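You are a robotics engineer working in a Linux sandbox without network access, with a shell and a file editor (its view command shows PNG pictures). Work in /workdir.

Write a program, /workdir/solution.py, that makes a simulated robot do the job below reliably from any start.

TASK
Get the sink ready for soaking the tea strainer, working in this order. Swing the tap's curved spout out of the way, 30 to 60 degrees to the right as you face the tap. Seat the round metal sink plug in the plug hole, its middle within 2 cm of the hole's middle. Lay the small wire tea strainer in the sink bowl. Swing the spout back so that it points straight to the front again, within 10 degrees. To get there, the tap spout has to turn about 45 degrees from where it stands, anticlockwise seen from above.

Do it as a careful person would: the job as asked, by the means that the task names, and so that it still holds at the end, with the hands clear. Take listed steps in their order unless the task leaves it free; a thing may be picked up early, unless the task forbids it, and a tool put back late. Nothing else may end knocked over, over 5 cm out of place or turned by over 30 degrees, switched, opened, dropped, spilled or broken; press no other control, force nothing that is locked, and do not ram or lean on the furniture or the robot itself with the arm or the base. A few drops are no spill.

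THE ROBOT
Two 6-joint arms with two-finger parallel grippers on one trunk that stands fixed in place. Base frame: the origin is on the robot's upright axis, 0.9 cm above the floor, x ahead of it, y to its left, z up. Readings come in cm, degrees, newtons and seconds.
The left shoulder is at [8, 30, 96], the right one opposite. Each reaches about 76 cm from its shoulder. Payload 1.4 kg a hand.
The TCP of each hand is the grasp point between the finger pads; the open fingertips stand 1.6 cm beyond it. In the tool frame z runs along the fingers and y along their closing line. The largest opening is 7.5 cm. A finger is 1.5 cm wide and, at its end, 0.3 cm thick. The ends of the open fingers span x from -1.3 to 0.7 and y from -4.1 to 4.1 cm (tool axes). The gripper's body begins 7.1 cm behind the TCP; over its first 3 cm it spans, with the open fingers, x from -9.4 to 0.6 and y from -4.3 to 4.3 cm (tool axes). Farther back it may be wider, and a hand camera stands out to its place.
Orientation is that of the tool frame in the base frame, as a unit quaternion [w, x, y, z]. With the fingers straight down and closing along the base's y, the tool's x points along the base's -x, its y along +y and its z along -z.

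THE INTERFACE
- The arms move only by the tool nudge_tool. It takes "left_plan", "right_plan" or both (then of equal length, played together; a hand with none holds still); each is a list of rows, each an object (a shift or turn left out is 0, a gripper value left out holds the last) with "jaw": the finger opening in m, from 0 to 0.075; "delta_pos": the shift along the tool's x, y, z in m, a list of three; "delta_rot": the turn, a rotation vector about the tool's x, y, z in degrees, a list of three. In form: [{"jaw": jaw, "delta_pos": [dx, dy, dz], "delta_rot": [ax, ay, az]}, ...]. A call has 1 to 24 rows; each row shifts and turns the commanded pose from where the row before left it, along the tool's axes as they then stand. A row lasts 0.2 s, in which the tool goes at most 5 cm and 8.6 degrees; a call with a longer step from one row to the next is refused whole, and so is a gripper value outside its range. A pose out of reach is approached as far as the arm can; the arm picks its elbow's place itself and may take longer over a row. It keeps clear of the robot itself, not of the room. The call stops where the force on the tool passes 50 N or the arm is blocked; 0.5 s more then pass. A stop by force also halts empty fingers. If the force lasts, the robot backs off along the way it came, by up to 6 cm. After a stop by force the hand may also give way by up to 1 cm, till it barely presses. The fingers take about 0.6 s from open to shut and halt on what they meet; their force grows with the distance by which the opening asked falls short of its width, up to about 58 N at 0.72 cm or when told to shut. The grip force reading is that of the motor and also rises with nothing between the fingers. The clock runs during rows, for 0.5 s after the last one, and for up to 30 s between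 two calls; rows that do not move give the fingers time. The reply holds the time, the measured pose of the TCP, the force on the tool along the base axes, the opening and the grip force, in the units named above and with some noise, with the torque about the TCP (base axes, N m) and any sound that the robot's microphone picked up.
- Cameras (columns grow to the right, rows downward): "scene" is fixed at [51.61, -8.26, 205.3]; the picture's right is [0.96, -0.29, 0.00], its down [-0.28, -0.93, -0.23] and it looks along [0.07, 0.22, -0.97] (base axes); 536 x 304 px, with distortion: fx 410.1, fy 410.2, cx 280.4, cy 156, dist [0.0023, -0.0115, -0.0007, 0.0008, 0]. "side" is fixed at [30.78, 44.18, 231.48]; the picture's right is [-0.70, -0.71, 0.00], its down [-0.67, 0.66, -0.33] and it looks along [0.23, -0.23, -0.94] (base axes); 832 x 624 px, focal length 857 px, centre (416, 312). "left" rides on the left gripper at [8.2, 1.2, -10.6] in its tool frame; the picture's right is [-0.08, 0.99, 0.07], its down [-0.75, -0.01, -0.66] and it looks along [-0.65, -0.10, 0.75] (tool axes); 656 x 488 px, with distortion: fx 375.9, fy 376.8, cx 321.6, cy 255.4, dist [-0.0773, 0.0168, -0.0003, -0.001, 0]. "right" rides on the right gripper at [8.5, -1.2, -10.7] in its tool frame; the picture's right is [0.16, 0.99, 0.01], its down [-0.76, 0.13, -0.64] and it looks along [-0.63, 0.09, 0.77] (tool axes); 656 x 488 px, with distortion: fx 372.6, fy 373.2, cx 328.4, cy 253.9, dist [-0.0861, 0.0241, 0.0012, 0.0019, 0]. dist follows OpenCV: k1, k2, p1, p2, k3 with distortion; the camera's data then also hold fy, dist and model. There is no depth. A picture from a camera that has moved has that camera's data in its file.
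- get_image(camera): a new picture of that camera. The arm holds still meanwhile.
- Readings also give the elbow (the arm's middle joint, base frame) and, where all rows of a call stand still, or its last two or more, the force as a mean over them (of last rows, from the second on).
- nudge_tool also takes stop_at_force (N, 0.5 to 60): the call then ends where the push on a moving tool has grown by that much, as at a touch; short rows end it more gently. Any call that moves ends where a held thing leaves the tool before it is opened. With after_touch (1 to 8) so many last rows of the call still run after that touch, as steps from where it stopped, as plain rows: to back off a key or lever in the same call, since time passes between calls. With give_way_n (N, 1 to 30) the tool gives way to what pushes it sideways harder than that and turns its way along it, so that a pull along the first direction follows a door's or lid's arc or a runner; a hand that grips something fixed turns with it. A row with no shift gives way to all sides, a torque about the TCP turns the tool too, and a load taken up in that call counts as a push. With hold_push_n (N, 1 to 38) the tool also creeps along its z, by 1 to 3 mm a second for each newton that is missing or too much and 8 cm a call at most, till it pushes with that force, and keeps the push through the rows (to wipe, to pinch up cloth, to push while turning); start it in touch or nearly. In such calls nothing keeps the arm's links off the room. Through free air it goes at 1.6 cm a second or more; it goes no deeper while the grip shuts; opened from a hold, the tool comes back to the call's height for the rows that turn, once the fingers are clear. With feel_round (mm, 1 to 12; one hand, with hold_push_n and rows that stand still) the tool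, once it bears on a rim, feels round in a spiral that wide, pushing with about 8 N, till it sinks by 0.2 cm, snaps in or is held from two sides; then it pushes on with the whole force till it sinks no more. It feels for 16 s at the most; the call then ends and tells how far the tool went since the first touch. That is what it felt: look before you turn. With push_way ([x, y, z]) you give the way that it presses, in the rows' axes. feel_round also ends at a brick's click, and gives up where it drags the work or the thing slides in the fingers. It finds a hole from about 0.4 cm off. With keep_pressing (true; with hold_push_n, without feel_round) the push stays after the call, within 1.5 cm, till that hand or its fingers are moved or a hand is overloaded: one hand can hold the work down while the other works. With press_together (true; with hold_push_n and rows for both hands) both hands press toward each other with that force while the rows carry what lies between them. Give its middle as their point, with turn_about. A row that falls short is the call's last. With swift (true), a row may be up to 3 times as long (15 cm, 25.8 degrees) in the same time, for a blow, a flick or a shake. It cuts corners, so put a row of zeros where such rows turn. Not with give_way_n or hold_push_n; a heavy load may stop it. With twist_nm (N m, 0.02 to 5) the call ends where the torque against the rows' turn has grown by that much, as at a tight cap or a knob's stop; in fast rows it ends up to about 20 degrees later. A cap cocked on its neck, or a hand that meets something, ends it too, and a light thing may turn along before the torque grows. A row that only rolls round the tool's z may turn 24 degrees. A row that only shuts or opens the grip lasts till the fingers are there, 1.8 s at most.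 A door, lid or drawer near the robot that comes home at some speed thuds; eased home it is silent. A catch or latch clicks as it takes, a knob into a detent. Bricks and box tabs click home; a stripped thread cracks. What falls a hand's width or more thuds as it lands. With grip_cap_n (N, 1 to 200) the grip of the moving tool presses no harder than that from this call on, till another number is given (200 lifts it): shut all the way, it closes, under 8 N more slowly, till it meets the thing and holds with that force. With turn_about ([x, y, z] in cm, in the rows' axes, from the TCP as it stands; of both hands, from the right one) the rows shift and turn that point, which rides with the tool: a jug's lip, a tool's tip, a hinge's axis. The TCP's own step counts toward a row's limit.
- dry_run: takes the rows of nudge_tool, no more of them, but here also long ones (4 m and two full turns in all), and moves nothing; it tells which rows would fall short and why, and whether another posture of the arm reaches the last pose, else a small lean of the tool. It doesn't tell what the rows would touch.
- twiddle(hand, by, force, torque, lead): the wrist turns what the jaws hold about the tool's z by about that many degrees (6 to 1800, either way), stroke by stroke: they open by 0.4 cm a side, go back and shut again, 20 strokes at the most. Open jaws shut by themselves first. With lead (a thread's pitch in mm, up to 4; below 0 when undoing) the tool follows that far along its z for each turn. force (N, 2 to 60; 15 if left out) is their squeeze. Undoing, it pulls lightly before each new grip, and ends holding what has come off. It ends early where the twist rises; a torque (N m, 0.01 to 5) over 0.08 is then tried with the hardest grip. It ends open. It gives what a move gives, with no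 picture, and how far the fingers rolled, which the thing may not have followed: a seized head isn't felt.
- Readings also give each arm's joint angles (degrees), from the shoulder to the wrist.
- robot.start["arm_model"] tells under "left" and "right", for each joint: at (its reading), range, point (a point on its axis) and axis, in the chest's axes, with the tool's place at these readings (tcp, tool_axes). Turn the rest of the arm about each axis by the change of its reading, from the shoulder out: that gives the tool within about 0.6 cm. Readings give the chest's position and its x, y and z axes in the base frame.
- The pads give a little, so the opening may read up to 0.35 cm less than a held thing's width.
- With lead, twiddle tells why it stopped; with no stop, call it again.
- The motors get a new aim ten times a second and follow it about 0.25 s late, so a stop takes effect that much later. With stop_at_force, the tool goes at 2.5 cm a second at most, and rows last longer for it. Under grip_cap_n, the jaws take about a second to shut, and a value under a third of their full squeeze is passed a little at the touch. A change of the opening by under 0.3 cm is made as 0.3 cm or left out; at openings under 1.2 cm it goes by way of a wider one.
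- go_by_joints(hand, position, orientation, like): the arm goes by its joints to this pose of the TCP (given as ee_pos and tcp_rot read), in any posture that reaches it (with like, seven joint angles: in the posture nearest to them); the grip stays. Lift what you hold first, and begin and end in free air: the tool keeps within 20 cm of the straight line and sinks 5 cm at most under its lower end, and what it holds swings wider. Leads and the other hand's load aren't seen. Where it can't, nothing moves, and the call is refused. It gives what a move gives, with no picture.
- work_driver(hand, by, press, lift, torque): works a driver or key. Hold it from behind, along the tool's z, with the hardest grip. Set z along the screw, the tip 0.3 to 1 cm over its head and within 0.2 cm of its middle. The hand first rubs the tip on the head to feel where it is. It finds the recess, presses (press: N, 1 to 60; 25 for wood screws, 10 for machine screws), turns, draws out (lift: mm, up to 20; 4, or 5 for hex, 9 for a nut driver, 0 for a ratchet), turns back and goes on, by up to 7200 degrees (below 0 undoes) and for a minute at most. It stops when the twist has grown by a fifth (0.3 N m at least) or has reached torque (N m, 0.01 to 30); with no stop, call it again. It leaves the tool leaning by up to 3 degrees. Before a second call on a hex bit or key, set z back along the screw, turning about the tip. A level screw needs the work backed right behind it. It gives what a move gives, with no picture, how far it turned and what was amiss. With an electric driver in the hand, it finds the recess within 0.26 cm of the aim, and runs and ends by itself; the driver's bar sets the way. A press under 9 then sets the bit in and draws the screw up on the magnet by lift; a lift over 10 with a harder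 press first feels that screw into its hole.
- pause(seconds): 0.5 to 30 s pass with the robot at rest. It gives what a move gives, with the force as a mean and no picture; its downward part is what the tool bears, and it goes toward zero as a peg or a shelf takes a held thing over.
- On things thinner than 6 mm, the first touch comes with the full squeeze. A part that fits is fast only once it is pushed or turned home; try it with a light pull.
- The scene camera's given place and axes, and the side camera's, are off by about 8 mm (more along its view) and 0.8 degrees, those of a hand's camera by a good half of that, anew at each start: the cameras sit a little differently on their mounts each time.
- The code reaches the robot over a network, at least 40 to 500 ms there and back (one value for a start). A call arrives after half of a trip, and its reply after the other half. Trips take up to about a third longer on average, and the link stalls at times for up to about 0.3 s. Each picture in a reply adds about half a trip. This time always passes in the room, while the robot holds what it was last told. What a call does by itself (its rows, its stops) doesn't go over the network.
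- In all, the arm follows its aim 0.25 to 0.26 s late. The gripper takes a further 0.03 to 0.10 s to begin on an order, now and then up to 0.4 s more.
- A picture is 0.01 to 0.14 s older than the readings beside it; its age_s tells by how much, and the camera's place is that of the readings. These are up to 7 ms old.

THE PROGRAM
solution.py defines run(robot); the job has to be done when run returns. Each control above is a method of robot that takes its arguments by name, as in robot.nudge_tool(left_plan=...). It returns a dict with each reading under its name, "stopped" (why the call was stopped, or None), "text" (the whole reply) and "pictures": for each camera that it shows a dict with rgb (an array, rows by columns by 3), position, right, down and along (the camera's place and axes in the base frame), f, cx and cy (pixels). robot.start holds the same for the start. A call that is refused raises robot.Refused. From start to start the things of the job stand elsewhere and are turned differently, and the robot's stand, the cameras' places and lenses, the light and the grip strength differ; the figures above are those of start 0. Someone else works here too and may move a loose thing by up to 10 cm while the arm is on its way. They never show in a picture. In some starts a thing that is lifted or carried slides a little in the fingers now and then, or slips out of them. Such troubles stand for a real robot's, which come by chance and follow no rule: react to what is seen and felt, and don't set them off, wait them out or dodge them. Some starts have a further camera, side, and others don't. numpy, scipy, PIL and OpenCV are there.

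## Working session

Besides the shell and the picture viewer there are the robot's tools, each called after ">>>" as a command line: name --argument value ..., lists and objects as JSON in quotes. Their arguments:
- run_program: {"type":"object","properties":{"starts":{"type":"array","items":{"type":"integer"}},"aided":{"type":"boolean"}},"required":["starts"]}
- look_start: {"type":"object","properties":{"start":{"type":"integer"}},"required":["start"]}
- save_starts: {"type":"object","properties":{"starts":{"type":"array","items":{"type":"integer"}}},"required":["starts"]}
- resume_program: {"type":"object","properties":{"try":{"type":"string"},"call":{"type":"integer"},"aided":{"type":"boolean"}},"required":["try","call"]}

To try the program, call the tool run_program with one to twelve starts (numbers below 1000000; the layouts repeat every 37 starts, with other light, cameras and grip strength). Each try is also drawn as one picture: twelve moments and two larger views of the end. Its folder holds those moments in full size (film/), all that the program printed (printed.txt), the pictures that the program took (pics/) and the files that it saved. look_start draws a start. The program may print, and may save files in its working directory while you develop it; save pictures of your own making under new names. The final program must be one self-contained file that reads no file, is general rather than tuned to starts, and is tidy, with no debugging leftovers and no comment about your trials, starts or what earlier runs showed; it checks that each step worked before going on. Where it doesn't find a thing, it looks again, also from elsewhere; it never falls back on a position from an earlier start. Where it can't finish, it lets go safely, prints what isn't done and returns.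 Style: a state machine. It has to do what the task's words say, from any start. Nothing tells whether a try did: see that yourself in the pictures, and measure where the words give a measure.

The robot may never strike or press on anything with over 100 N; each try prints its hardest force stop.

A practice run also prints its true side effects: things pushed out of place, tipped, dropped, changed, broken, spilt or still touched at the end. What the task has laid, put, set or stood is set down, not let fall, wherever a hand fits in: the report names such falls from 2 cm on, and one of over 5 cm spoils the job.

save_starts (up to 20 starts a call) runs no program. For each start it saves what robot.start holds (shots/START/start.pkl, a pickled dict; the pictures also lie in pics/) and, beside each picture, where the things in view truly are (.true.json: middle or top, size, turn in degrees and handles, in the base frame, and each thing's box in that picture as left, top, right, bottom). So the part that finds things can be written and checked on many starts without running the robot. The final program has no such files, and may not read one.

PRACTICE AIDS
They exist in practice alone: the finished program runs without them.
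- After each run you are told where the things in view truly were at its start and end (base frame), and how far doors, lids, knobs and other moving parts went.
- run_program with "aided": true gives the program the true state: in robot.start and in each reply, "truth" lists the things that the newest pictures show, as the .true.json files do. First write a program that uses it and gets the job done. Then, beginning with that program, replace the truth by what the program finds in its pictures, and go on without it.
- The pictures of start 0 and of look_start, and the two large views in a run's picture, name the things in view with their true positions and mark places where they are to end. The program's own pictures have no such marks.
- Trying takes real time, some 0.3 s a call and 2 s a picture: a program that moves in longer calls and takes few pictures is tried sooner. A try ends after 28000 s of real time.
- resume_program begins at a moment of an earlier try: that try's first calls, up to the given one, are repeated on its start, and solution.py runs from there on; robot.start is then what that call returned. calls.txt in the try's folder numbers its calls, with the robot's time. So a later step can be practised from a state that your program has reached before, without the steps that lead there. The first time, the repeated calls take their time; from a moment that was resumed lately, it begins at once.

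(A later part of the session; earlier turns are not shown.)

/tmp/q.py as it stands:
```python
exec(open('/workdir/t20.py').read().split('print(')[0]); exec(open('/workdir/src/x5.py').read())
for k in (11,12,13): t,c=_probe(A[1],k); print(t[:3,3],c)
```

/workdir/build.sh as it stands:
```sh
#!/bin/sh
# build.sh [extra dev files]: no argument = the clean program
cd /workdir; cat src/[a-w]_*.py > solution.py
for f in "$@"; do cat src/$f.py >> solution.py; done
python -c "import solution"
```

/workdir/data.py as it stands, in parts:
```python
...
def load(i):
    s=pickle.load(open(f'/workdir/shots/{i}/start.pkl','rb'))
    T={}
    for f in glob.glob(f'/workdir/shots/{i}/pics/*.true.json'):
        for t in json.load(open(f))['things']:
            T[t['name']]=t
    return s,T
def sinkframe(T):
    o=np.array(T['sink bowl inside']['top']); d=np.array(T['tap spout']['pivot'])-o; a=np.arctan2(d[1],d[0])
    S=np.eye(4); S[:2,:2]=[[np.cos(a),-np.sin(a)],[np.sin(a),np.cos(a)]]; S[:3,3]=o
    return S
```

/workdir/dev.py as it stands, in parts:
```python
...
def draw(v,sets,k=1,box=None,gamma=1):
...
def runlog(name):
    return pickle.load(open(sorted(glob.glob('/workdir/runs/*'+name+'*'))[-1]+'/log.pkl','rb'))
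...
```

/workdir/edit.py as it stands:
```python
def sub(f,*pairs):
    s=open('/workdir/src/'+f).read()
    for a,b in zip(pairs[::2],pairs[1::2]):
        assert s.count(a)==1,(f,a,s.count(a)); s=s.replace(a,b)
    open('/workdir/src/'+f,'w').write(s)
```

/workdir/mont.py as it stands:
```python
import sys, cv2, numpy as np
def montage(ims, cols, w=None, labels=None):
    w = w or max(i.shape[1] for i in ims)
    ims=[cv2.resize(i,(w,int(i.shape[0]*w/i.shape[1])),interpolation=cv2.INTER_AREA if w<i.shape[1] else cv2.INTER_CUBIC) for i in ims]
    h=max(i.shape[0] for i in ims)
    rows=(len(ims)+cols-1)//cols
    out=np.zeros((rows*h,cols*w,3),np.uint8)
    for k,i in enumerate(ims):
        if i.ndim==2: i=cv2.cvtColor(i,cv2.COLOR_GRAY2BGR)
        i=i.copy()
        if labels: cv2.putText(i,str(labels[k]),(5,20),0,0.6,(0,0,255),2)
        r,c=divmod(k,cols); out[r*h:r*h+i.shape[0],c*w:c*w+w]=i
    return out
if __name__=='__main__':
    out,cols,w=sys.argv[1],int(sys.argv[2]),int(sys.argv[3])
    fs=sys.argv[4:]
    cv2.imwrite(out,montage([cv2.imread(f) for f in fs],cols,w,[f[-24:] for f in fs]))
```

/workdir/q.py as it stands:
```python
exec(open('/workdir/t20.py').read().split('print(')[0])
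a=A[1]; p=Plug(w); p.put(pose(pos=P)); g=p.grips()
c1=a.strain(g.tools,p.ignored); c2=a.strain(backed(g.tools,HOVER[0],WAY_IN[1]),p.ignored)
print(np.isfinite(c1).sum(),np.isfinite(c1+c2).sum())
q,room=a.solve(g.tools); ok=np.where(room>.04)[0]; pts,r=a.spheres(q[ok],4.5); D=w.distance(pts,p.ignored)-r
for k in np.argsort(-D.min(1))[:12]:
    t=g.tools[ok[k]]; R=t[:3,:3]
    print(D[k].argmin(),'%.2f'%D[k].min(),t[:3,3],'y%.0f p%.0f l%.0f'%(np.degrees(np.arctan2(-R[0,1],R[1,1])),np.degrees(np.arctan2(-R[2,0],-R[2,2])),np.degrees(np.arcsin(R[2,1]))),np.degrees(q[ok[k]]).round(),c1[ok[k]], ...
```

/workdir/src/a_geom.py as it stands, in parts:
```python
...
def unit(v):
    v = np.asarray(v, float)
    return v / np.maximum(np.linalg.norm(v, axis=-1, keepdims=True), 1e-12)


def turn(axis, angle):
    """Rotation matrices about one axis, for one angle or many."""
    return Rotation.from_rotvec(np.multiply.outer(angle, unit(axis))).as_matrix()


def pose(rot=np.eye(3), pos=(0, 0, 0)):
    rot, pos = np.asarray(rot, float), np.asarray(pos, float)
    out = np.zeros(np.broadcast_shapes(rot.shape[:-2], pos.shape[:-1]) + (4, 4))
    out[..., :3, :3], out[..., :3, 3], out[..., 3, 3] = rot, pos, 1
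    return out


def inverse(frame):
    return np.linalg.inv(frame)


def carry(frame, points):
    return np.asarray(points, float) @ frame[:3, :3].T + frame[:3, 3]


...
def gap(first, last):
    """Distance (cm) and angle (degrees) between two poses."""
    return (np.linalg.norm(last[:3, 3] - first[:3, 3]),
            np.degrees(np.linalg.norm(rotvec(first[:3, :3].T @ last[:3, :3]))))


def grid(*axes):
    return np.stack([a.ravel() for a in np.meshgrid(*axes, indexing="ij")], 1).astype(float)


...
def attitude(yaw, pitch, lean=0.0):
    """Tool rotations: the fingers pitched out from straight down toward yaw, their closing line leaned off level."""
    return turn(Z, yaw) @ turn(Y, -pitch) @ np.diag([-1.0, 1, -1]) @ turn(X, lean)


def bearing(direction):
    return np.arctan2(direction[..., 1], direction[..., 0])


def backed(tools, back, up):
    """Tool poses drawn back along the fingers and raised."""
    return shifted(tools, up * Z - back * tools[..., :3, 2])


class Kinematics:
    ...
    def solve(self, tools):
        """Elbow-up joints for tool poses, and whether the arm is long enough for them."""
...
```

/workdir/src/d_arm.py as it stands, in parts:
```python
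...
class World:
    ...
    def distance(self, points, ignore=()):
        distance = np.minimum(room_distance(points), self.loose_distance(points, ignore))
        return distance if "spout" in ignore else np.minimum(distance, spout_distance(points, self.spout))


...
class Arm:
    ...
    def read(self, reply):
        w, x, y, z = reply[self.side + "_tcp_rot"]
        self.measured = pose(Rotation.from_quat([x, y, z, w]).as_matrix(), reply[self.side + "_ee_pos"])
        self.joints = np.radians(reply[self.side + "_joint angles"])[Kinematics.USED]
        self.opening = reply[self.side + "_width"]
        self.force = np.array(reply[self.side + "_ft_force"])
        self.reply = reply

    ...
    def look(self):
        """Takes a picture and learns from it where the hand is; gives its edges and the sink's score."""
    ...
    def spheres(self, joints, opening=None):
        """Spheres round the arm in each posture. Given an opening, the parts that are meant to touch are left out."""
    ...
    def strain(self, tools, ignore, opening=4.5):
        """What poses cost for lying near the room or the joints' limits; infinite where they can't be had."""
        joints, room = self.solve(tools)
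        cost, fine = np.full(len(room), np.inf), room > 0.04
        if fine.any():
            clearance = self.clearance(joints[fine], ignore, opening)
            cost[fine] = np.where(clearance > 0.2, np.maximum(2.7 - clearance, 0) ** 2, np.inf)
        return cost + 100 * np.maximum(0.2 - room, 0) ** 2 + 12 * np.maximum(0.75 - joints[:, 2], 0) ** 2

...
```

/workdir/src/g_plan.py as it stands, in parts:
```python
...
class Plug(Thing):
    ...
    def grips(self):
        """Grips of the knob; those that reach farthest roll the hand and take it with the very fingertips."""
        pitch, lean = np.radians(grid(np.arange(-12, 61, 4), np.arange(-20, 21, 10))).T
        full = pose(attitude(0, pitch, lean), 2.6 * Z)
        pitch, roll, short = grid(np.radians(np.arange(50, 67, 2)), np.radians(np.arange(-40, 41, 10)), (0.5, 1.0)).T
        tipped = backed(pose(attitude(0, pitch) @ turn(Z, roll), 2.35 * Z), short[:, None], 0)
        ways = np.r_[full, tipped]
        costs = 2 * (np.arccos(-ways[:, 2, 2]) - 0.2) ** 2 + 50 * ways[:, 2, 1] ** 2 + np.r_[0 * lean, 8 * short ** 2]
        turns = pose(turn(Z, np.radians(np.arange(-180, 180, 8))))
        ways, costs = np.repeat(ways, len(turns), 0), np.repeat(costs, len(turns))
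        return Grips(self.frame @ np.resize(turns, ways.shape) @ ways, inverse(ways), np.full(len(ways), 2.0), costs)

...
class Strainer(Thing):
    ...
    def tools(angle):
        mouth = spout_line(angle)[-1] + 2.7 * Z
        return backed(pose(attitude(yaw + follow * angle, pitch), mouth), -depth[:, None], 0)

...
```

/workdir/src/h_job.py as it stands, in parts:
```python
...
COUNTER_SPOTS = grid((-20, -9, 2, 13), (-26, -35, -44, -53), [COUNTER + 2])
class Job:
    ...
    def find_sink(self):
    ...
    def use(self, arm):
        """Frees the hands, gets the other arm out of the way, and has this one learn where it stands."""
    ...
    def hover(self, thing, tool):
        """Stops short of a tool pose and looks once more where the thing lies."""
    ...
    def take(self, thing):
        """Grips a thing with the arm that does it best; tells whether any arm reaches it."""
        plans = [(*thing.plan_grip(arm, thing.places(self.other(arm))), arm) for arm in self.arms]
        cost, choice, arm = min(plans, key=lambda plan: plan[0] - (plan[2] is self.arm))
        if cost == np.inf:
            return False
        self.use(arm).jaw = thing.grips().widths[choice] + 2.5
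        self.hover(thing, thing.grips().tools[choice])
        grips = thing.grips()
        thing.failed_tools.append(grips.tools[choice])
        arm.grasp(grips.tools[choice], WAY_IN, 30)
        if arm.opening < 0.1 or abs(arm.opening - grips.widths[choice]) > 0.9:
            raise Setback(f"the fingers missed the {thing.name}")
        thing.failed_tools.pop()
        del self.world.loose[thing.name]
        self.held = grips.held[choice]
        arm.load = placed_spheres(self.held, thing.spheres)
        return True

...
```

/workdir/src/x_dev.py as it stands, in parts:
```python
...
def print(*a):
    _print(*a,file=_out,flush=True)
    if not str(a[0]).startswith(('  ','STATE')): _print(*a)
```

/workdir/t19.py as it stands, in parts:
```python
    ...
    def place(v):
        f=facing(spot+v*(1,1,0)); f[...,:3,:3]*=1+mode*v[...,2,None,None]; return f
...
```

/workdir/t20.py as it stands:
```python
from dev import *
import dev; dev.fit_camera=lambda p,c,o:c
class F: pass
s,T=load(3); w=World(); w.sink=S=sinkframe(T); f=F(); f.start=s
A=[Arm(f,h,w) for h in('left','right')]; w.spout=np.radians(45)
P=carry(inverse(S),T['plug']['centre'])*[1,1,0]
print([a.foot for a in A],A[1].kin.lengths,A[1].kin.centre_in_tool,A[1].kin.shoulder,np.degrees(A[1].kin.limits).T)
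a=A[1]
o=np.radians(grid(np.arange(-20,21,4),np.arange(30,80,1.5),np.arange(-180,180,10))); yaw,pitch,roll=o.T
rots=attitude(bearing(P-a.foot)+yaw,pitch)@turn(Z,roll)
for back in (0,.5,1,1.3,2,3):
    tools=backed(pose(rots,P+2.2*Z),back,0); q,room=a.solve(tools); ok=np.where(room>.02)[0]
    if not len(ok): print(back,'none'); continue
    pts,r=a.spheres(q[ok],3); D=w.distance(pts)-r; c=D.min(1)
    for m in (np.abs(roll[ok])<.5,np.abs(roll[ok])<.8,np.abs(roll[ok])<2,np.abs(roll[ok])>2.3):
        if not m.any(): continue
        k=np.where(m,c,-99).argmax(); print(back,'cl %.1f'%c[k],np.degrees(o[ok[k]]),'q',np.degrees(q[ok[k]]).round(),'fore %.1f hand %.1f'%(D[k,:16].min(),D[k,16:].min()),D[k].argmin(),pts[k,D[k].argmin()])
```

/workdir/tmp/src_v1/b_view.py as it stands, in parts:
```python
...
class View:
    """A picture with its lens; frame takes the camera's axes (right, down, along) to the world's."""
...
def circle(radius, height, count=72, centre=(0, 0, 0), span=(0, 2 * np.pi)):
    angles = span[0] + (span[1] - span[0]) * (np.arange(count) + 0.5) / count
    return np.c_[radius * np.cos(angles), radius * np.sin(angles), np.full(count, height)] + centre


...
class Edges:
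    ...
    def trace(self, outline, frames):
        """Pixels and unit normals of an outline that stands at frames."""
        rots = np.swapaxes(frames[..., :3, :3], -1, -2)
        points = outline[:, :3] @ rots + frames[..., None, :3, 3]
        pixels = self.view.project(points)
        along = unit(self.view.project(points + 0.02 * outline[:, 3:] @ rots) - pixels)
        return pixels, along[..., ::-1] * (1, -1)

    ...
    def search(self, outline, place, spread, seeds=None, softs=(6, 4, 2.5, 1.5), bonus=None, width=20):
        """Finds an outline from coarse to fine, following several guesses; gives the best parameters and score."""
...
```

```bash
cd /workdir && export OMP_NUM_THREADS=1 OPENBLAS_NUM_THREADS=1 && python - <<'E'
from edit import sub
sub('g_plan.py','''grid(np.radians(np.arange(50, 67, 2)), np.radians(np.arange(-40, 41, 10)), (0.5, 1.0)).T''','''grid(np.radians(np.arange(52, 67, 1.5)), np.radians(np.arange(-50, 51, 10)), (0.5, 0.9, 1.2)).T''',
'np.arange(-180, 180, 8))))','np.arange(-180, 180, 6))))')
sub('h_job.py','''        self.use(arm).jaw = thing.grips().widths[choice] + 2.5
        self.hover(thing, thing.grips().tools[choice])
        grips = thing.grips()
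''','''        grips = thing.grips()
        self.use(arm).jaw = grips.widths[choice] + 2.5 - 1.5 * abs(grips.tools[choice, 2, 1])
        self.hover(thing, grips.tools[choice])
        grips = thing.grips()
''')
E
python q.py | head -8; time python t12.py 3 1  | cut -d'|' -f1,2; ./build.sh x_dev && echo built
```

```text
29 23
16 0.98 [ 1.46 17.05  2.9 ] y101 p51 l-43 [ -6.  90.  27.   4.  64. -65.] 3.832154150885111 0.0 0.5493786752272896
3 0.85 [ 1.37 17.11  2.96] y97 p47 l-41 [ -5.  91.  23.   9.  72. -61.] 5.477668773752338 0.0 0.14291264095024303
15 0.77 [ 1.36 17.09  2.9 ] y87 p56 l-35 [ -5.  89.  28.   2.  70. -51.] 4.554485098545381 0.06522493573028182 2.8459700240693615
16 0.75 [ 1.46 17.03  2.88] y100 p53 l-44 [ -6.  88.  32.  -1.  64. -64.] 4.2345611735984665 0.01675846879239524 0.9973305767365596
15 0.74 [ 1.01 17.36  2.93] y12 p49 l42 [-5. 89. 29.  1. 91. 51.] 4.559358301961787 inf 3.1286356173604046
15 0.64 [ 1.37 17.1   2.93] y96 p49 l-42 [ -5.  88.  29.   3.  71. -61.] 4.926129528747821 0.21266372299884456 0.3111844602520498
40 0.62 [ 1.46 17.03  2.88] y92 p58 l-35 [ -7.  91.  25.   4.  64. -54.] 5.740521894638012 0.0 4.322788551493792
 3 sw 0.0 | R36.4 p64 l-35 G[15:0.3] P[40:0.5] 
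 1 sw 0.9 | L4.8 p30 l9 G[47:1.3] 
built
real	0m1.715s
user	0m2.198s
sys	0m0.212s
```

```bash
cd /workdir && export OMP_NUM_THREADS=1 OPENBLAS_NUM_THREADS=1 && python - <<'E'
from edit import sub
sub('d_arm.py','''            cost[fine] = np.where(clearance > 0.2, np.maximum(2.7 - clearance, 0) ** 2, np.inf)
''','''            cost[fine] = np.interp(clearance, (0.2, 0.6, 1.0, 1.7, 2.7), (13, 6, 3, 1, 0), left=np.inf)
''')
E
python t12.py 3 1 23 33; ./build.sh x_dev && echo built
```

```text
 3 sw 0.0 | R38.0 p63 l-35 G[15:0.8] P[40:1.0] | R0.7 p25 l0
 1 sw 0.9 | L5.0 p30 l9 G[47:1.3] | R4.2 p45 l0
23 sw 0.0 | L0.1 p12 l0 | L8.9 p50 l0 G[40:0.7]
33 sw 0.4 | L0.3 p28 l0 | L8.9 p45 l0 R9.9 p45 l0 RELAY
built
```

>>> run_program --starts '[77,1,2,22,23,28,30,33]' --aided true

```text
start 77: the program ran to its end; ended at 222 s after 95 calls; force stops 0; side effects: none; picture: runs/019_start77/film.png
truly, at the start (base frame, cm): tap spout middle [75.1, -56.3, 117.6], turned to 0.0 degrees (shut 0.0, open 60.0); plug middle [79.6, -33.9, 74.7], turned 170.0 degrees; kitchen sink plug hole top [66.7, -46.6, 73.4], turned -139.0 degrees; tea strainer middle [32.2, -72.9, 92.7], turned -98.0 degrees; sink bowl inside top [64.8, -44.4, 73.4], turned -139.0 degrees
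truly, at the end (base frame, cm): tap spout middle [75.0, -56.3, 117.6], turned to 0.5 degrees (shut 0.0, open 60.0); plug middle [66.8, -46.8, 74.9], turned 164.0 degrees; kitchen sink plug hole top [66.7, -46.6, 73.4], turned -139.0 degrees; tea strainer middle [59.6, -54.5, 75.8], turned -40.0 degrees; sink bowl inside top [64.8, -44.4, 73.4], turned -139.0 degrees
truly, parts that move: tap spout turns from 0 (shut) to 60 (open) degrees: 0 at the start, 0 to 45 on the way, 0.5 at the end; tap lever turns from 0 (shut) to 40 (open) degrees: 0 at the start, 0 to 0 on the way, 0 at the end; left sink unit sink cupboard door turns from 0 (shut) to 94 (open) degrees: 0 at the start, 0 to 0 on the way, 0 at the end; right sink unit sink cupboard door turns from 0 (shut) to 94 (open) degrees: 0 at the start, 0 to 0 on the way, 0 at the end
Setback in take_plug: no arm reaches the plug
Setback in take_plug: no arm reaches the plug
Setback in take_plug: no arm reaches the plug
Setback in take_plug: no arm reaches the plug
Setback in take_plug: no arm reaches the plug
Setback in take_plug: no arm reaches the plug
Setback in take_plug: no arm reaches the plug
Done.

start 1: the program ran to its end; ended at 223 s after 84 calls; force stops 0; side effects: none; picture: runs/019_start1/film.png
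truly, at the start (base frame, cm): tap spout middle [76.9, 15.8, 118.8], turned to 0.0 degrees (shut 0.0, open 60.0); plug middle [49.3, 21.9, 75.9], turned 74.0 degrees; kitchen sink plug hole top [64.2, 16.0, 74.6], turned -91.0 degrees; tea strainer middle [60.3, -27.0, 93.9], turned -76.0 degrees; sink bowl inside top [61.2, 16.0, 74.6], turned -91.0 degrees; sponge middle [44.7, -38.6, 93.2]; dish brush middle [56.0, -47.5, 93.5], turned 0.0 degrees; dish cloth middle [49.3, -71.8, 91.6], its own corners [[33.0, -56.8, 91.6], [34.3, -87.0, 91.7], [64.7, -86.2, 91.6], [63.4, -56.0, 91.6]], 100% lying open; top sink unit drawer middle [53.0, -61.8, 79.2], slid to 0.0 (shut 0.0, open 47.5)
truly, at the end (base frame, cm): tap spout middle [76.9, 15.5, 118.8], turned to 2.2 degrees (shut 0.0, open 60.0); plug middle [64.5, 16.0, 76.1], turned -124.0 degrees; kitchen sink plug hole top [64.2, 16.0, 74.6], turned -91.0 degrees; tea strainer middle [60.8, 8.9, 76.9], turned -55.0 degrees; sink bowl inside top [61.2, 16.0, 74.6], turned -91.0 degrees; sponge middle [44.7, -38.6, 93.2]
truly, parts that move: tap spout turns from 0 (shut) to 60 (open) degrees: 0 at the start, -0.1 to 45.1 on the way, 2.2 at the end; top sink unit drawer slides from 0 (shut) to 475 (open) mm: 0 at the start, 0 to 0 on the way, 0 at the end; tap lever turns from 0 (shut) to 40 (open) degrees: 0 at the start, 0 to 0 on the way, 0 at the end; left sink unit sink cupboard door turns from 0 (shut) to 94 (open) degrees: 0 at the start, 0 to 0 on the way, 0 at the end; second sink unit drawer slides from 0 (shut) to 475 (open) mm: 0 at the start, 0 to 0 on the way, 0 at the end
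Done.

start 2: the program ran to its end; ended at 259 s after 106 calls; force stops 0; side effects: none; picture: runs/019_start2/film.png
truly, at the start (base frame, cm): tap spout middle [83.5, 25.3, 119.2], turned to 0.0 degrees (shut 0.0, open 60.0); plug middle [74.3, 26.3, 76.3], turned 71.0 degrees; kitchen sink plug hole top [70.8, 26.3, 75.0], turned -95.0 degrees; tea strainer middle [65.7, -11.3, 94.3], turned -34.0 degrees; sink bowl inside top [67.8, 26.6, 75.0], turned -95.0 degrees; dish cloth middle [50.1, -60.2, 92.1], its own corners [[34.8, -44.2, 92.1], [34.2, -74.4, 92.1], [64.5, -75.7, 92.1], [65.2, -45.4, 92.1]], 100% lying open; dish brush middle [52.0, -31.3, 94.0], turned 36.0 degrees; sponge middle [45.7, -17.5, 93.6]; top sink unit drawer middle [54.5, -50.6, 79.6], slid to 0.0 (shut 0.0, open 47.5)
truly, at the end (base frame, cm): tap spout middle [83.4, 25.2, 119.2], turned to 0.7 degrees (shut 0.0, open 60.0); plug middle [70.8, 26.6, 76.3], turned 55.0 degrees; kitchen sink plug hole top [70.8, 26.3, 75.0], turned -95.0 degrees; tea strainer middle [59.9, 19.3, 77.4], turned -75.0 degrees; sink bowl inside top [67.8, 26.6, 75.0], turned -95.0 degrees; sponge middle [45.7, -17.5, 93.6]; dish brush middle [52.0, -31.3, 94.0], turned 36.0 degrees
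truly, parts that move: tap spout turns from 0 (shut) to 60 (open) degrees: 0 at the start, -0.4 to 45.8 on the way, 0.7 at the end; top sink unit drawer slides from 0 (shut) to 475 (open) mm: 0 at the start, 0 to 0 on the way, 0 at the end; tap lever turns from 0 (shut) to 40 (open) degrees: 0 at the start, 0 to 0 on the way, 0 at the end; right sink unit sink cupboard door turns from 0 (shut) to 94 (open) degrees: 0 at the start, 0 to 0 on the way, 0 at the end
Setback in take_strainer: the strainer does not show where it was
Done.

start 22: the program ran to its end; ended at 221 s after 88 calls; force stops 0; side effects: none; picture: runs/019_start22/film.png
truly, at the start (base frame, cm): tap spout middle [76.6, 24.2, 117.6], turned to 0.0 degrees (shut 0.0, open 60.0); plug middle [52.0, 16.6, 74.7], turned -38.0 degrees; kitchen sink plug hole top [64.0, 23.3, 73.4], turned -86.0 degrees; tea strainer middle [65.1, -11.7, 92.7], turned 175.0 degrees; sink bowl inside top [61.0, 23.1, 73.4], turned -86.0 degrees; sponge middle [42.5, -23.3, 92.0]; dish brush middle [60.1, -33.5, 92.3], turned 53.0 degrees; top sink unit drawer middle [59.9, -55.2, 78.0], slid to 0.0 (shut 0.0, open 47.5); tap lever middle [84.9, 18.9, 97.5], turned to 0.0 degrees (shut 0.0, open 40.0); dish cloth middle [57.2, -65.5, 90.4], its own corners [[39.5, -52.0, 90.4], [43.6, -82.0, 90.5], [73.8, -78.4, 90.4], [69.7, -48.5, 90.4]], 100% lying open; second sink unit drawer middle [59.9, -55.2, 63.5], slid to 0.0 (shut 0.0, open 47.5)
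truly, at the end (base frame, cm): tap spout middle [76.6, 24.3, 117.6], turned to -0.2 degrees (shut 0.0, open 60.0); plug middle [64.2, 23.0, 74.7], turned 11.0 degrees; kitchen sink plug hole top [64.0, 23.3, 73.4], turned -86.0 degrees; tea strainer middle [61.2, 10.5, 75.7], turned -155.0 degrees; sink bowl inside top [61.0, 23.1, 73.4], turned -86.0 degrees; sponge middle [42.5, -23.3, 92.0]; dish brush middle [60.1, -33.5, 92.3], turned 53.0 degrees
truly, parts that move: tap spout turns from 0 (shut) to 60 (open) degrees: 0 at the start, -0.2 to 44.7 on the way, -0.2 at the end; top sink unit drawer slides from 0 (shut) to 475 (open) mm: 0 at the start, 0 to 0 on the way, 0 at the end; tap lever turns from 0 (shut) to 40 (open) degrees: 0 at the start, 0 to 0 on the way, 0 at the end; second sink unit drawer slides from 0 (shut) to 475 (open) mm: 0 at the start, 0 to 0 on the way, 0 at the end; right sink unit sink cupboard door turns from 0 (shut) to 94 (open) degrees: 0 at the start, 0 to 0 on the way, 0 at the end
Done.

start 23: the program ran to its end; ended at 205 s after 76 calls; force stops 0; side effects: none; picture: runs/019_start23/film.png
truly, at the start (base frame, cm): tap spout middle [58.1, 73.2, 118.8], turned to 0.0 degrees (shut 0.0, open 60.0); plug middle [45.3, 65.6, 75.9], turned -93.0 degrees; kitchen sink plug hole top [48.2, 65.3, 74.5], turned -51.0 degrees; tea strainer middle [73.3, 35.4, 93.9], turned -8.0 degrees; sink bowl inside top [45.8, 63.4, 74.5], turned -51.0 degrees
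truly, at the end (base frame, cm): tap spout middle [58.2, 73.1, 118.8], turned to 1.5 degrees (shut 0.0, open 60.0); plug middle [48.2, 65.3, 76.0], turned -99.0 degrees; kitchen sink plug hole top [48.2, 65.3, 74.5], turned -51.0 degrees; tea strainer middle [40.0, 57.6, 76.9], turned 129.0 degrees; sink bowl inside top [45.8, 63.4, 74.5], turned -51.0 degrees; sponge middle [59.2, 13.7, 93.2]
truly, parts that move: tap spout turns from 0 (shut) to 60 (open) degrees: 0 at the start, -0.5 to 42.2 on the way, 1.5 at the end; tap lever turns from 0 (shut) to 40 (open) degrees: 0 at the start, 0 to 0 on the way, 0 at the end; top sink unit drawer slides from 0 (shut) to 475 (open) mm: 0 at the start, 0 to 0 on the way, 0 at the end; right sink unit sink cupboard door turns from 0 (shut) to 94 (open) degrees: 0 at the start, 0 to 0 on the way, 0 at the end; left sink unit sink cupboard door turns from 0 (shut) to 94 (open) degrees: 0 at the start, 0 to 0 on the way, 0 at the end
Done.

start 28: the program ran to its end; ended at 293 s after 104 calls; force stops 0; side effects: none; picture: runs/019_start28/film.png
truly, at the start (base frame, cm): tap spout middle [81.3, 17.6, 118.2], turned to 0.0 degrees (shut 0.0, open 60.0); plug middle [75.5, 25.4, 75.4], turned -99.0 degrees; kitchen sink plug hole top [68.6, 18.6, 74.0], turned -95.0 degrees; tea strainer middle [62.6, -14.7, 93.4], turned -141.0 degrees; sink bowl inside top [65.6, 18.9, 74.0], turned -95.0 degrees; sponge middle [42.6, -23.0, 92.6]; dish cloth middle [48.2, -68.0, 91.1], its own corners [[32.9, -52.0, 91.1], [32.3, -82.3, 91.1], [62.7, -83.4, 91.1], [63.2, -53.1, 91.1]], 100% lying open; dish brush middle [55.0, -45.2, 93.0], turned -1.0 degrees; top sink unit drawer middle [52.6, -58.3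, 78.7], slid to 0.0 (shut 0.0, open 47.5)
truly, at the end (base frame, cm): tap spout middle [81.3, 17.7, 118.2], turned to -0.6 degrees (shut 0.0, open 60.0); plug middle [68.6, 19.0, 75.4], turned -145.0 degrees; kitchen sink plug hole top [68.6, 18.6, 74.0], turned -95.0 degrees; tea strainer middle [57.7, 26.9, 76.4], turned 87.0 degrees; sink bowl inside top [65.6, 18.9, 74.0], turned -95.0 degrees; sponge middle [42.6, -23.0, 92.6]; dish brush middle [55.0, -45.2, 93.0], turned -1.0 degrees
truly, parts that move: tap spout turns from 0 (shut) to 60 (open) degrees: 0 at the start, -0.7 to 46.8 on the way, -0.6 at the end; top sink unit drawer slides from 0 (shut) to 475 (open) mm: 0 at the start, 0 to 0 on the way, 0 at the end; tap lever turns from 0 (shut) to 40 (open) degrees: 0 at the start, 0 to 0 on the way, 0 at the end; left sink unit sink cupboard door turns from 0 (shut) to 94 (open) degrees: 0 at the start, 0 to 0 on the way, 0 at the end
Done.

start 30: the program ran to its end; ended at 334 s after 124 calls; force stops 0; side effects: none; picture: runs/019_start30/film.png
truly, at the start (base frame, cm): tap spout middle [80.3, 20.4, 119.0], turned to 0.0 degrees (shut 0.0, open 60.0); plug middle [64.6, 24.8, 76.1], turned 8.0 degrees; kitchen sink plug hole top [67.6, 19.7, 74.8], turned -87.0 degrees; tea strainer middle [65.6, -21.5, 94.1], turned -96.0 degrees; sink bowl inside top [64.6, 19.5, 74.8], turned -87.0 degrees; sponge middle [47.7, -30.9, 93.4]; dish brush middle [64.8, -40.1, 93.7], turned -55.0 degrees; top sink unit drawer middle [62.1, -58.8, 79.4], slid to 0.0 (shut 0.0, open 47.5); tap lever middle [88.4, 14.8, 99.0], turned to 0.0 degrees (shut 0.0, open 40.0); dish cloth middle [59.1, -68.9, 91.8], its own corners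 [[41.7, -55.1, 91.9], [45.3, -85.2, 91.9], [75.5, -82.2, 91.9], [72.0, -52.2, 91.9]], 100% lying open
truly, at the end (base frame, cm): tap spout middle [80.3, 20.3, 119.0], turned to 0.8 degrees (shut 0.0, open 60.0); plug middle [67.9, 19.6, 76.3], turned -68.0 degrees; kitchen sink plug hole top [67.6, 19.7, 74.8], turned -87.0 degrees; tea strainer middle [55.9, 26.5, 77.1], turned 94.0 degrees; sink bowl inside top [64.6, 19.5, 74.8], turned -87.0 degrees; sponge middle [47.7, -30.9, 93.4]
truly, parts that move: tap spout turns from 0 (shut) to 60 (open) degrees: 0 at the start, -0.2 to 44.8 on the way, 0.8 at the end; top sink unit drawer slides from 0 (shut) to 475 (open) mm: 0 at the start, 0 to 0 on the way, 0 at the end; tap lever turns from 0 (shut) to 40 (open) degrees: 0 at the start, 0 to 0 on the way, 0 at the end; left sink unit sink cupboard door turns from 0 (shut) to 94 (open) degrees: 0 at the start, 0 to 0 on the way, 0 at the end
Setback in take_plug: the fingers missed the plug
Done.

start 33: the program ran to its end; ended at 213 s after 82 calls; force stops 0; side effects: none; picture: runs/019_start33/film.png
truly, at the start (base frame, cm): tap spout middle [78.4, 29.4, 119.0], turned to 0.0 degrees (shut 0.0, open 60.0); plug middle [59.5, 41.5, 76.1], turned -43.0 degrees; kitchen sink plug hole top [65.7, 28.9, 74.8], turned -88.0 degrees; tea strainer middle [62.9, -5.0, 94.2], turned -4.0 degrees; sink bowl inside top [62.7, 28.8, 74.8], turned -88.0 degrees; sponge middle [49.7, -25.7, 93.4]; dish cloth middle [55.7, -59.6, 91.9], its own corners [[38.5, -45.5, 91.9], [41.5, -75.6, 91.9], [71.8, -73.1, 91.9], [68.8, -43.0, 91.9]], 100% lying open; dish brush middle [56.8, -35.1, 93.8], turned 37.0 degrees; top sink unit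 drawer middle [58.8, -49.5, 79.5], slid to 0.0 (shut 0.0, open 47.5)
truly, at the end (base frame, cm): tap spout middle [78.4, 29.2, 119.0], turned to 0.9 degrees (shut 0.0, open 60.0); plug middle [65.6, 28.8, 76.2], turned -115.0 degrees; kitchen sink plug hole top [65.7, 28.9, 74.8], turned -88.0 degrees; tea strainer middle [55.0, 23.4, 77.2], turned -87.0 degrees; sink bowl inside top [62.7, 28.8, 74.8], turned -88.0 degrees; sponge middle [49.7, -25.7, 93.4]; dish brush middle [56.8, -35.1, 93.8], turned 37.0 degrees
truly, parts that move: tap spout turns from 0 (shut) to 60 (open) degrees: 0 at the start, -0.4 to 45.1 on the way, 0.9 at the end; top sink unit drawer slides from 0 (shut) to 475 (open) mm: 0 at the start, 0 to 0 on the way, 0 at the end; tap lever turns from 0 (shut) to 40 (open) degrees: 0 at the start, 0 to 0 on the way, 0 at the end; left sink unit sink cupboard door turns from 0 (shut) to 94 (open) degrees: 0 at the start, 0 to 0 on the way, 0 at the end
Done.
```

```bash
cd /workdir; cat > chk.py <<'E'
import sys,glob,re,numpy as np
AB=dict(find_sink='K',swing_away='A',find_plug='p',take_plug='T',seat_plug='S',find_strainer='s',drag_strainer='D',take_strainer='t',lay_strainer='L',check_plug='c',swing_back='B')
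num=lambda s:[float(x) for x in re.findall(r'-?\d+\.?\d*',s)]
for d in sorted(glob.glob('/workdir/runs/%s_*'%sys.argv[1])):
    try: L=open(d+'/trace.txt').read().split('\n')
    except Exception: continue
    seq='';look=[];cl=[];F=[];sc={'plug':[],'str':[],'fit':[],'spout':[]};odd=[];sink=[];w=[];top=0
    for l in L:
        t=l.split()
        if not t: continue
        if t[0]=='STATE': seq+=AB.get(t[1],'?'); st=seq[-1]
        elif t[0]=='look': look.append(float(t[2]))
        elif t[0]=='sink': sink.append(t[1])
        elif t[0]=='Setback': seq+='!'
        elif t[0]=='FOUND':
            a,b=l.split('truth'); a,b=num(a),num(b); e=''
            if b: e=abs(a[1]-b[0]) if t[1]=='spout' else np.hypot(a[1]-b[0],a[2]-b[1]); e='(%.1f)'%e if e>(2 if t[1]=='spout' else .7) else ''
            sc[t[1]].append('%d'%round(100*a[0])+e)
        elif ' lag ' in l:
            cl.append((float(re.search(r' cl(\S+)',l)[1]),st,t[0])); F.append((round(np.linalg.norm(num(re.search(r' F (\[.*?\])',l)[1]))),st,t[0]))
            rest=re.search(r' cl\S+ *(.*)',l)[1]
            if rest.strip(): odd.append(st+':'+t[0]+':'+rest[:70])
            if t[0]=='set_jaw': w.append(re.search(r' w (\S+)',l)[1])
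    print(d.split('start')[-1],seq,'sink',*sink,'look>=%.2f'%min(look),'cl',*min(cl),'F',*max(F),'w',*w)
    print('    ',*['%s %s;'%(k,' '.join(v)) for k,v in sc.items()],*odd[:4])
E
python chk.py 019
```

```text
1 KAApTSpstLscBB sink 0.88 1.18 look>=0.36 cl 1.4 L release F 12 B travel w 2.22 2.07 0.62 2.26
     plug 86 70 80 67 83; str 58 78 64; fit 50; spout 26 46 41 32;
2 KAApTSpstLst!stLscBB sink 0.89 1.35 look>=0.43 cl 1.6 t settle F 17 A glide w 2.28 2.09 1.7 1.7 2.23
     plug 58 75 66 59 73; str 70 89 76 57 55; fit 66 11(6.0) 53; spout 27 56 54 26;
22 KAApTSpstLscBB sink 1.17 0.98 look>=0.30 cl -0.1 L release F 10 s travel w 2.21 1.95 1.73 2.24
     plug 76 83 69 67 41 57 65; str 67 83 64; fit 57; spout 35 60 58 34;
23 KAApTSpstLscBB sink 1.06 1.10 look>=0.45 cl 1.1 B release F 12 T travel w 2.2 1.98 1.73 2.22
     plug 80 81 76 52 50; str 75 67 40 64 79; fit 50; spout 47 57 57 49;
28 KAApTSpstLstLscBB sink 1.04 1.20 look>=0.46 cl 1.3 S glide F 16 s travel w 2.28 2.09 1.75 1.67 2.28
     plug 80 77 78 55 53; str 34(45.9) 40(53.8) 26(49.1) 48 85 85 64; fit 41 58; spout 41 57 52 25;
30 KAApT!pTSpstLstLscBB sink 0.98 1.18 look>=0.45 cl 0.4 L release F 14 t settle w 2.26 0.0 1.96 0.41 1.74 2.29
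     plug 67 71 65 76 56 62 69; str 43(43.8) 20(28.1) 52 81 63 63; fit 35 59; spout 30 64 37 46;
33 KAApTSpstLscBB sink 0.83 1.14 look>=0.56 cl 0.8 t set_jaw F 16 p travel w 2.23 1.98 1.75 2.29
     plug 92 79 46 53 67; str 77 85 65; fit 62; spout 49 31 30 45;
77 KAApT!pT!pT!pT!pT!pT!pT!pTSpstLscBB sink 0.95 1.32 look>=0.00 cl -0.8 T settle F 14 p travel w 2.24 2.0 1.72 2.24
     plug 74 83 74 75 71 69 76 73 71 65 68 68; str 44 64 71; fit 58; spout 21 43 32 56;
```

```bash
cd /workdir && export OMP_NUM_THREADS=1 OPENBLAS_NUM_THREADS=1 && cat data.py && ls shots | wc -l && cat > t2.py <<'E'
from dev import *
import dev,os
from multiprocessing import Pool
_f=dev.fit_sink; ALL=[]
def fs(e,place,*a):
    r=_f(e,place,*a); ALL.append((place(r[0]),r[1])); return r
dev.fit_sink=fs
def one(i):
    s,T=load(i); S=sinkframe(T); out=[]
    for c in ('scene','side'):
        if c not in s['pictures']: continue
        ALL.clear(); f,sc=find_sink(View(s['pictures'][c])); d,a=gap(f,S)
        out.append((i,c=='side',sc,d,a,max([x for g,x in ALL if gap(g,S)[0]>6 or gap(g,S)[1]>6]+[0])))
    return out
if __name__=='__main__':
    ids=eval(sys.argv[1]); R=np.array(sum(Pool(2).map(one,ids,1),[]))
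    for c in (0,1):
        r=R[R[:,1]==c]; print(len(r),'lowest',r[np.argsort(r[:,2])[:5]][:,[0,2]].ravel(),'max err',r[:,3:5].max(0),'false',np.sort(r[:,5])[-4:])
E
time python t2.py "range(40)"
```

```text
import pickle, json, glob, numpy as np
def load(i):
    s=pickle.load(open(f'/workdir/shots/{i}/start.pkl','rb'))
    T={}
    for f in glob.glob(f'/workdir/shots/{i}/pics/*.true.json'):
        for t in json.load(open(f))['things']:
            T[t['name']]=t
    return s,T
def sinkframe(T):
    o=np.array(T['sink bowl inside']['top']); d=np.array(T['tap spout']['pivot'])-o; a=np.arctan2(d[1],d[0])
    S=np.eye(4); S[:2,:2]=[[np.cos(a),-np.sin(a)],[np.sin(a),np.cos(a)]]; S[:3,3]=o
    return S
40
40 lowest [31.    0.72  6.    0.77  9.    0.8   3.    0.81 20.    0.82] max err [4.73 1.23] false [0.56 0.58 0.6  0.6 ]
40 lowest [16.    0.96  7.    0.97 22.    0.98 21.    1.05 11.    1.08] max err [2.46 0.68] false [0.59 0.6  0.64 0.64]
real	1m12.937s
user	2m22.648s
sys	0m1.299s
```

```bash
cd /workdir && for s in 28 30; do sed -n '/STATE find_strainer/,/STATE take_strainer/p' runs/019_start$s/trace.txt | grep -E 'look|FOUND' | head -10 | sed 's/array//g' | cut -c1-130; done; grep -B1 -A1 -E 'look [0-9]+ 0\.[0-3]' runs/019_start{77,22,1}/trace.txt | cut -d/ -f3- | cut -c1-110; sed -n '/STATE take_plug/,/STATE find_strainer/p' runs/019_start77/trace.txt | grep -E 'FOUND|plan right' | cut -c1-50 | paste - - | head -9
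```

```text
   look 8 0.83 [-20.4 -14.7  28.9] y25 p29 l20
   look 9 0.98 [-12.6 -57.6  37.1] y56 p28 l-16
   FOUND str 0.34 (([19.6,  7.7,  0.1]), 161, -1) truth (([ -0.3, -33.7,  19.8]), -136, 0)
   look 10 1.06 [-17.8 -23.2  44.1] y128 p-10 l-44
   FOUND str 0.40 (([14.8, 17.9,  2.8]), -138, 1) truth (([ -0.3, -33.7,  19.8]), -136, 0)
   look 11 0.63 [ 7.5 15.9 20.6] y-57 p12 l58
   FOUND str 0.26 (([13.2, 13.5,  0.1]), 91, -1) truth (([ -0.3, -33.7,  19.8]), -136, 0)
   look 12 0.95 [-15.2 -47.2  41.4] y67 p-7 l-46
   FOUND str 0.48 (([ -0.2, -33.6,  19.8]), -136, 1) truth (([ -0.3, -33.7,  19.8]), -136, 0)
   look 13 0.93 [ -4.4 -35.8  31.8] y109 p-11 l-38
   look 10 1.08 [-28.2 -23.3  41.5] y24 p39 l3
   look 11 0.74 [-30.1 -46.3  40.4] y-11 p36 l9
   FOUND str 0.43 (([15.6, -0.6,  0.4]), -97, -1) truth (([ -1.3, -41. ,  19.7]), -99, 0)
   look 12 0.72 [ 7.9  4.  18.5] y-19 p47 l49
   FOUND str 0.20 (([ 17.9, -20.5,   0.2]), 157, -1) truth (([ -1.3, -41. ,  19.7]), -99, 0)
   look 13 0.83 [-24.8 -42.7  35.8] y-18 p33 l-0
   FOUND str 0.52 (([ -1.4, -41. ,  19.6]), -105, 1) truth (([ -1.3, -41. ,  19.7]), -99, 0)
   look 14 0.91 [ -8.5 -42.1  29.5] y94 p-17 l-28
   FOUND str 0.81 (([ -1.7, -40.8,  20. ]), -100, 1) truth (([ -1.3, -41. ,  19.7]), -99, 0)
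   look 17 0.83 [-26.4 -13.   32.5] y145 p-18 l-30
trace.txt-     travel r t140 [ -1.7 -41.3  26.7] y-49 p25 l0 lag [-0.1 -0.2 -0.5] F [-1.  1.  1.] w 4.24 0.1 c
trace.txt:   look 17 0.00 [ -1.8 -41.3  26.6] y-49 p25 l0
trace.txt-   FOUND fit 0.58 (array([ -0.2, -43.3,  19.8]), -49, 1) truth (array([  0.1, -43.3,  19.7]), -49, 0
--
trace.txt-     travel r t148 [ -0.5 -11.8   6.5] y20 p53 l1 lag [ 0.1 -0.1 -0.8] F [-4. -3.  1.] w 1.73 27.4 c
trace.txt:   look 12 0.30 [ -0.4 -11.7   6.7] y20 p53 l1
trace.txt-     settle r t150 [ -0.5 -11.9   4.3] y20 p53 l0 lag [ 0.4 -0.  -0.4] F [-6. -5.  1.] w 1.73 27.3 c
--
trace.txt-     travel r t147 [  2.6 -13.6   7. ] y9 p50 l0 lag [-0.1  0.5 -0.4] F [-3. -2.  0.] w 0.62 47.8 cl
trace.txt:   look 12 0.36 [  3.4 -14.5   6.5] y9 p50 l0
trace.txt-     settle r t149 [  2.4 -13.1   5. ] y11 p49 l-0 lag [ 0.   0.3 -0.3] F [-6. -4.  2.] w 0.62 47.4 
   plan right inf	   FOUND plug 0.74 [ 2.  18.2  0. ] truth (array([
   plan right inf	   FOUND plug 0.75 [ 1.9 18.1  0. ] truth (array([
   plan right inf	   FOUND plug 0.71 [ 1.9 18.3  0. ] truth (array([
   plan right inf	   FOUND plug 0.69 [ 1.9 18.   0. ] truth (array([
   plan right inf	   FOUND plug 0.76 [ 2. 18.  0.] truth (array([ 1.
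   plan right inf	   FOUND plug 0.73 [ 2.  18.1  0. ] truth (array([
   plan right inf	   FOUND plug 0.71 [ 1.7 17.9  0. ] truth (array([
   plan right 52.5 [ 1.4 16.9  2.9] y100 p53 l-44 	   FOUND plug 0.65 [ 1.8 17.7  0. ] truth (array([
   FOUND plug 0.68 [3.3 0.2 0. ] truth (array([ 3.	
```

```bash
cd /workdir && export OMP_NUM_THREADS=1 OPENBLAS_NUM_THREADS=1 && cat > q.py <<'E'
from dev import *
ims=[]
for r,n in (('019_start28',9),('019_start28',10),('019_start30',11),('019_start30',13)):
    l=runlog(r)[n]; v=View(l['pic']); v.frame=l['true']@l['cam']; t=l['T']['tea strainer']
    ims.append(cv2.resize(draw(v,[(COUNTER_SPOTS,(0,0,255)),(circle(10,0,40,carry(inverse(l['S']),t['centre'])),(0,255,0))]),None,fx=.75,fy=.75,interpolation=cv2.INTER_AREA))
cv2.imwrite('tmp/m.png',montage(ims,2))
E
python q.py
```

```text
(no output)
```

View /workdir/tmp/m.png

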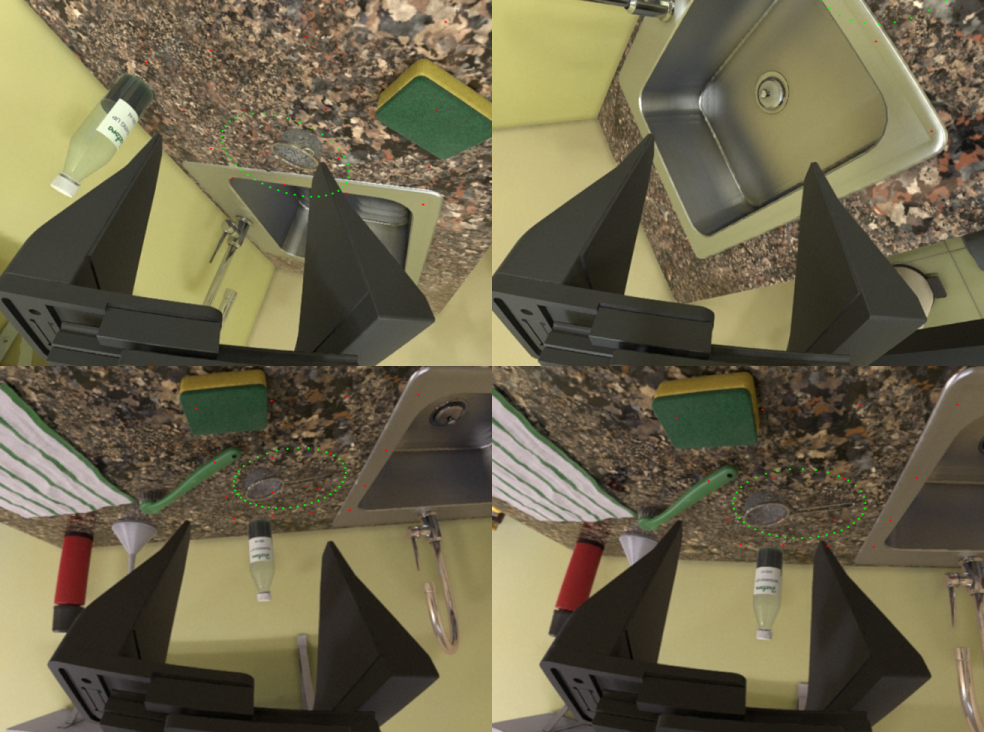

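```bash
cd /workdir && export OMP_NUM_THREADS=1 OPENBLAS_NUM_THREADS=1 && cat > q.py <<'E'
exec(open('/workdir/t20.py').read().split('print(')[0])
a=A[1]; a.body[a.body[:,4]==2.2,4]=2.0
o=np.radians(grid(np.arange(-24,33,3),np.arange(45,72,1),np.arange(-70,71,10))); yaw,pitch,roll=o.T
rots=attitude(bearing(P-a.foot)+yaw,pitch)@turn(Z,roll)
for out in (0,.5,1):
  for back,z in ((1.2,2.35),(1.2,2.6),(1.5,2.35)):
    tools=backed(pose(rots,P+out*unit((P-a.foot)*(1,1,0))+z*Z),back,0); q,room=a.solve(tools); ok=np.where(room>.04)[0]
    pts,r=a.spheres(q[ok],3.5); D=w.distance(pts)-r; c=D.min(1); txt=''
    for m in (np.abs(roll[ok])<.72,np.abs(roll[ok])<.9,np.abs(roll[ok])<2):
        k=np.where(m,c,-99).argmax(); txt+=' | %.1f #%d %s'%(c[k],D[k].argmin(),np.degrees(o[ok[k]]).round())
    print(out,back,z,txt)
E
python q.py
```

```text
0 1.2 2.35  | 1.1 #3 [ 21.  62. -40.] | 1.1 #16 [ 27.  63. -50.] | 1.2 #16 [-3. 58. 70.]
0 1.2 2.6  | 1.3 #15 [ 21.  62. -40.] | 1.3 #16 [ 27.  63. -50.] | 1.5 #2 [-3. 58. 70.]
0 1.5 2.35  | 1.5 #15 [ 21.  61. -40.] | 1.6 #16 [ 27.  62. -50.] | 1.6 #2 [ 30.  59. -70.]
0.5 1.2 2.35  | 0.4 #15 [ 18.  64. -40.] | 0.5 #16 [ 24.  64. -50.] | 0.6 #15 [ 24.  62. -60.]
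0.5 1.2 2.6  | 0.6 #40 [ 21.  65. -40.] | 0.8 #16 [ 24.  64. -50.] | 0.9 #3 [-6. 59. 70.]
0.5 1.5 2.35  | 0.8 #3 [ 21.  63. -40.] | 1.0 #15 [ 24.  63. -50.] | 1.1 #16 [ 27.  60. -70.]
1 1.2 2.35  | -0.1 #16 [ 18.  66. -40.] | -0.1 #3 [-6. 64. 50.] | -0.0 #15 [ 21.  63. -60.]
1 1.2 2.6  | 0.1 #15 [ 18.  66. -40.] | 0.1 #16 [ 21.  65. -50.] | 0.2 #16 [ 24.  62. -70.]
1 1.5 2.35  | 0.3 #15 [ 18.  65. -40.] | 0.4 #15 [ 21.  64. -50.] | 0.5 #15 [ 24.  61. -70.]
```

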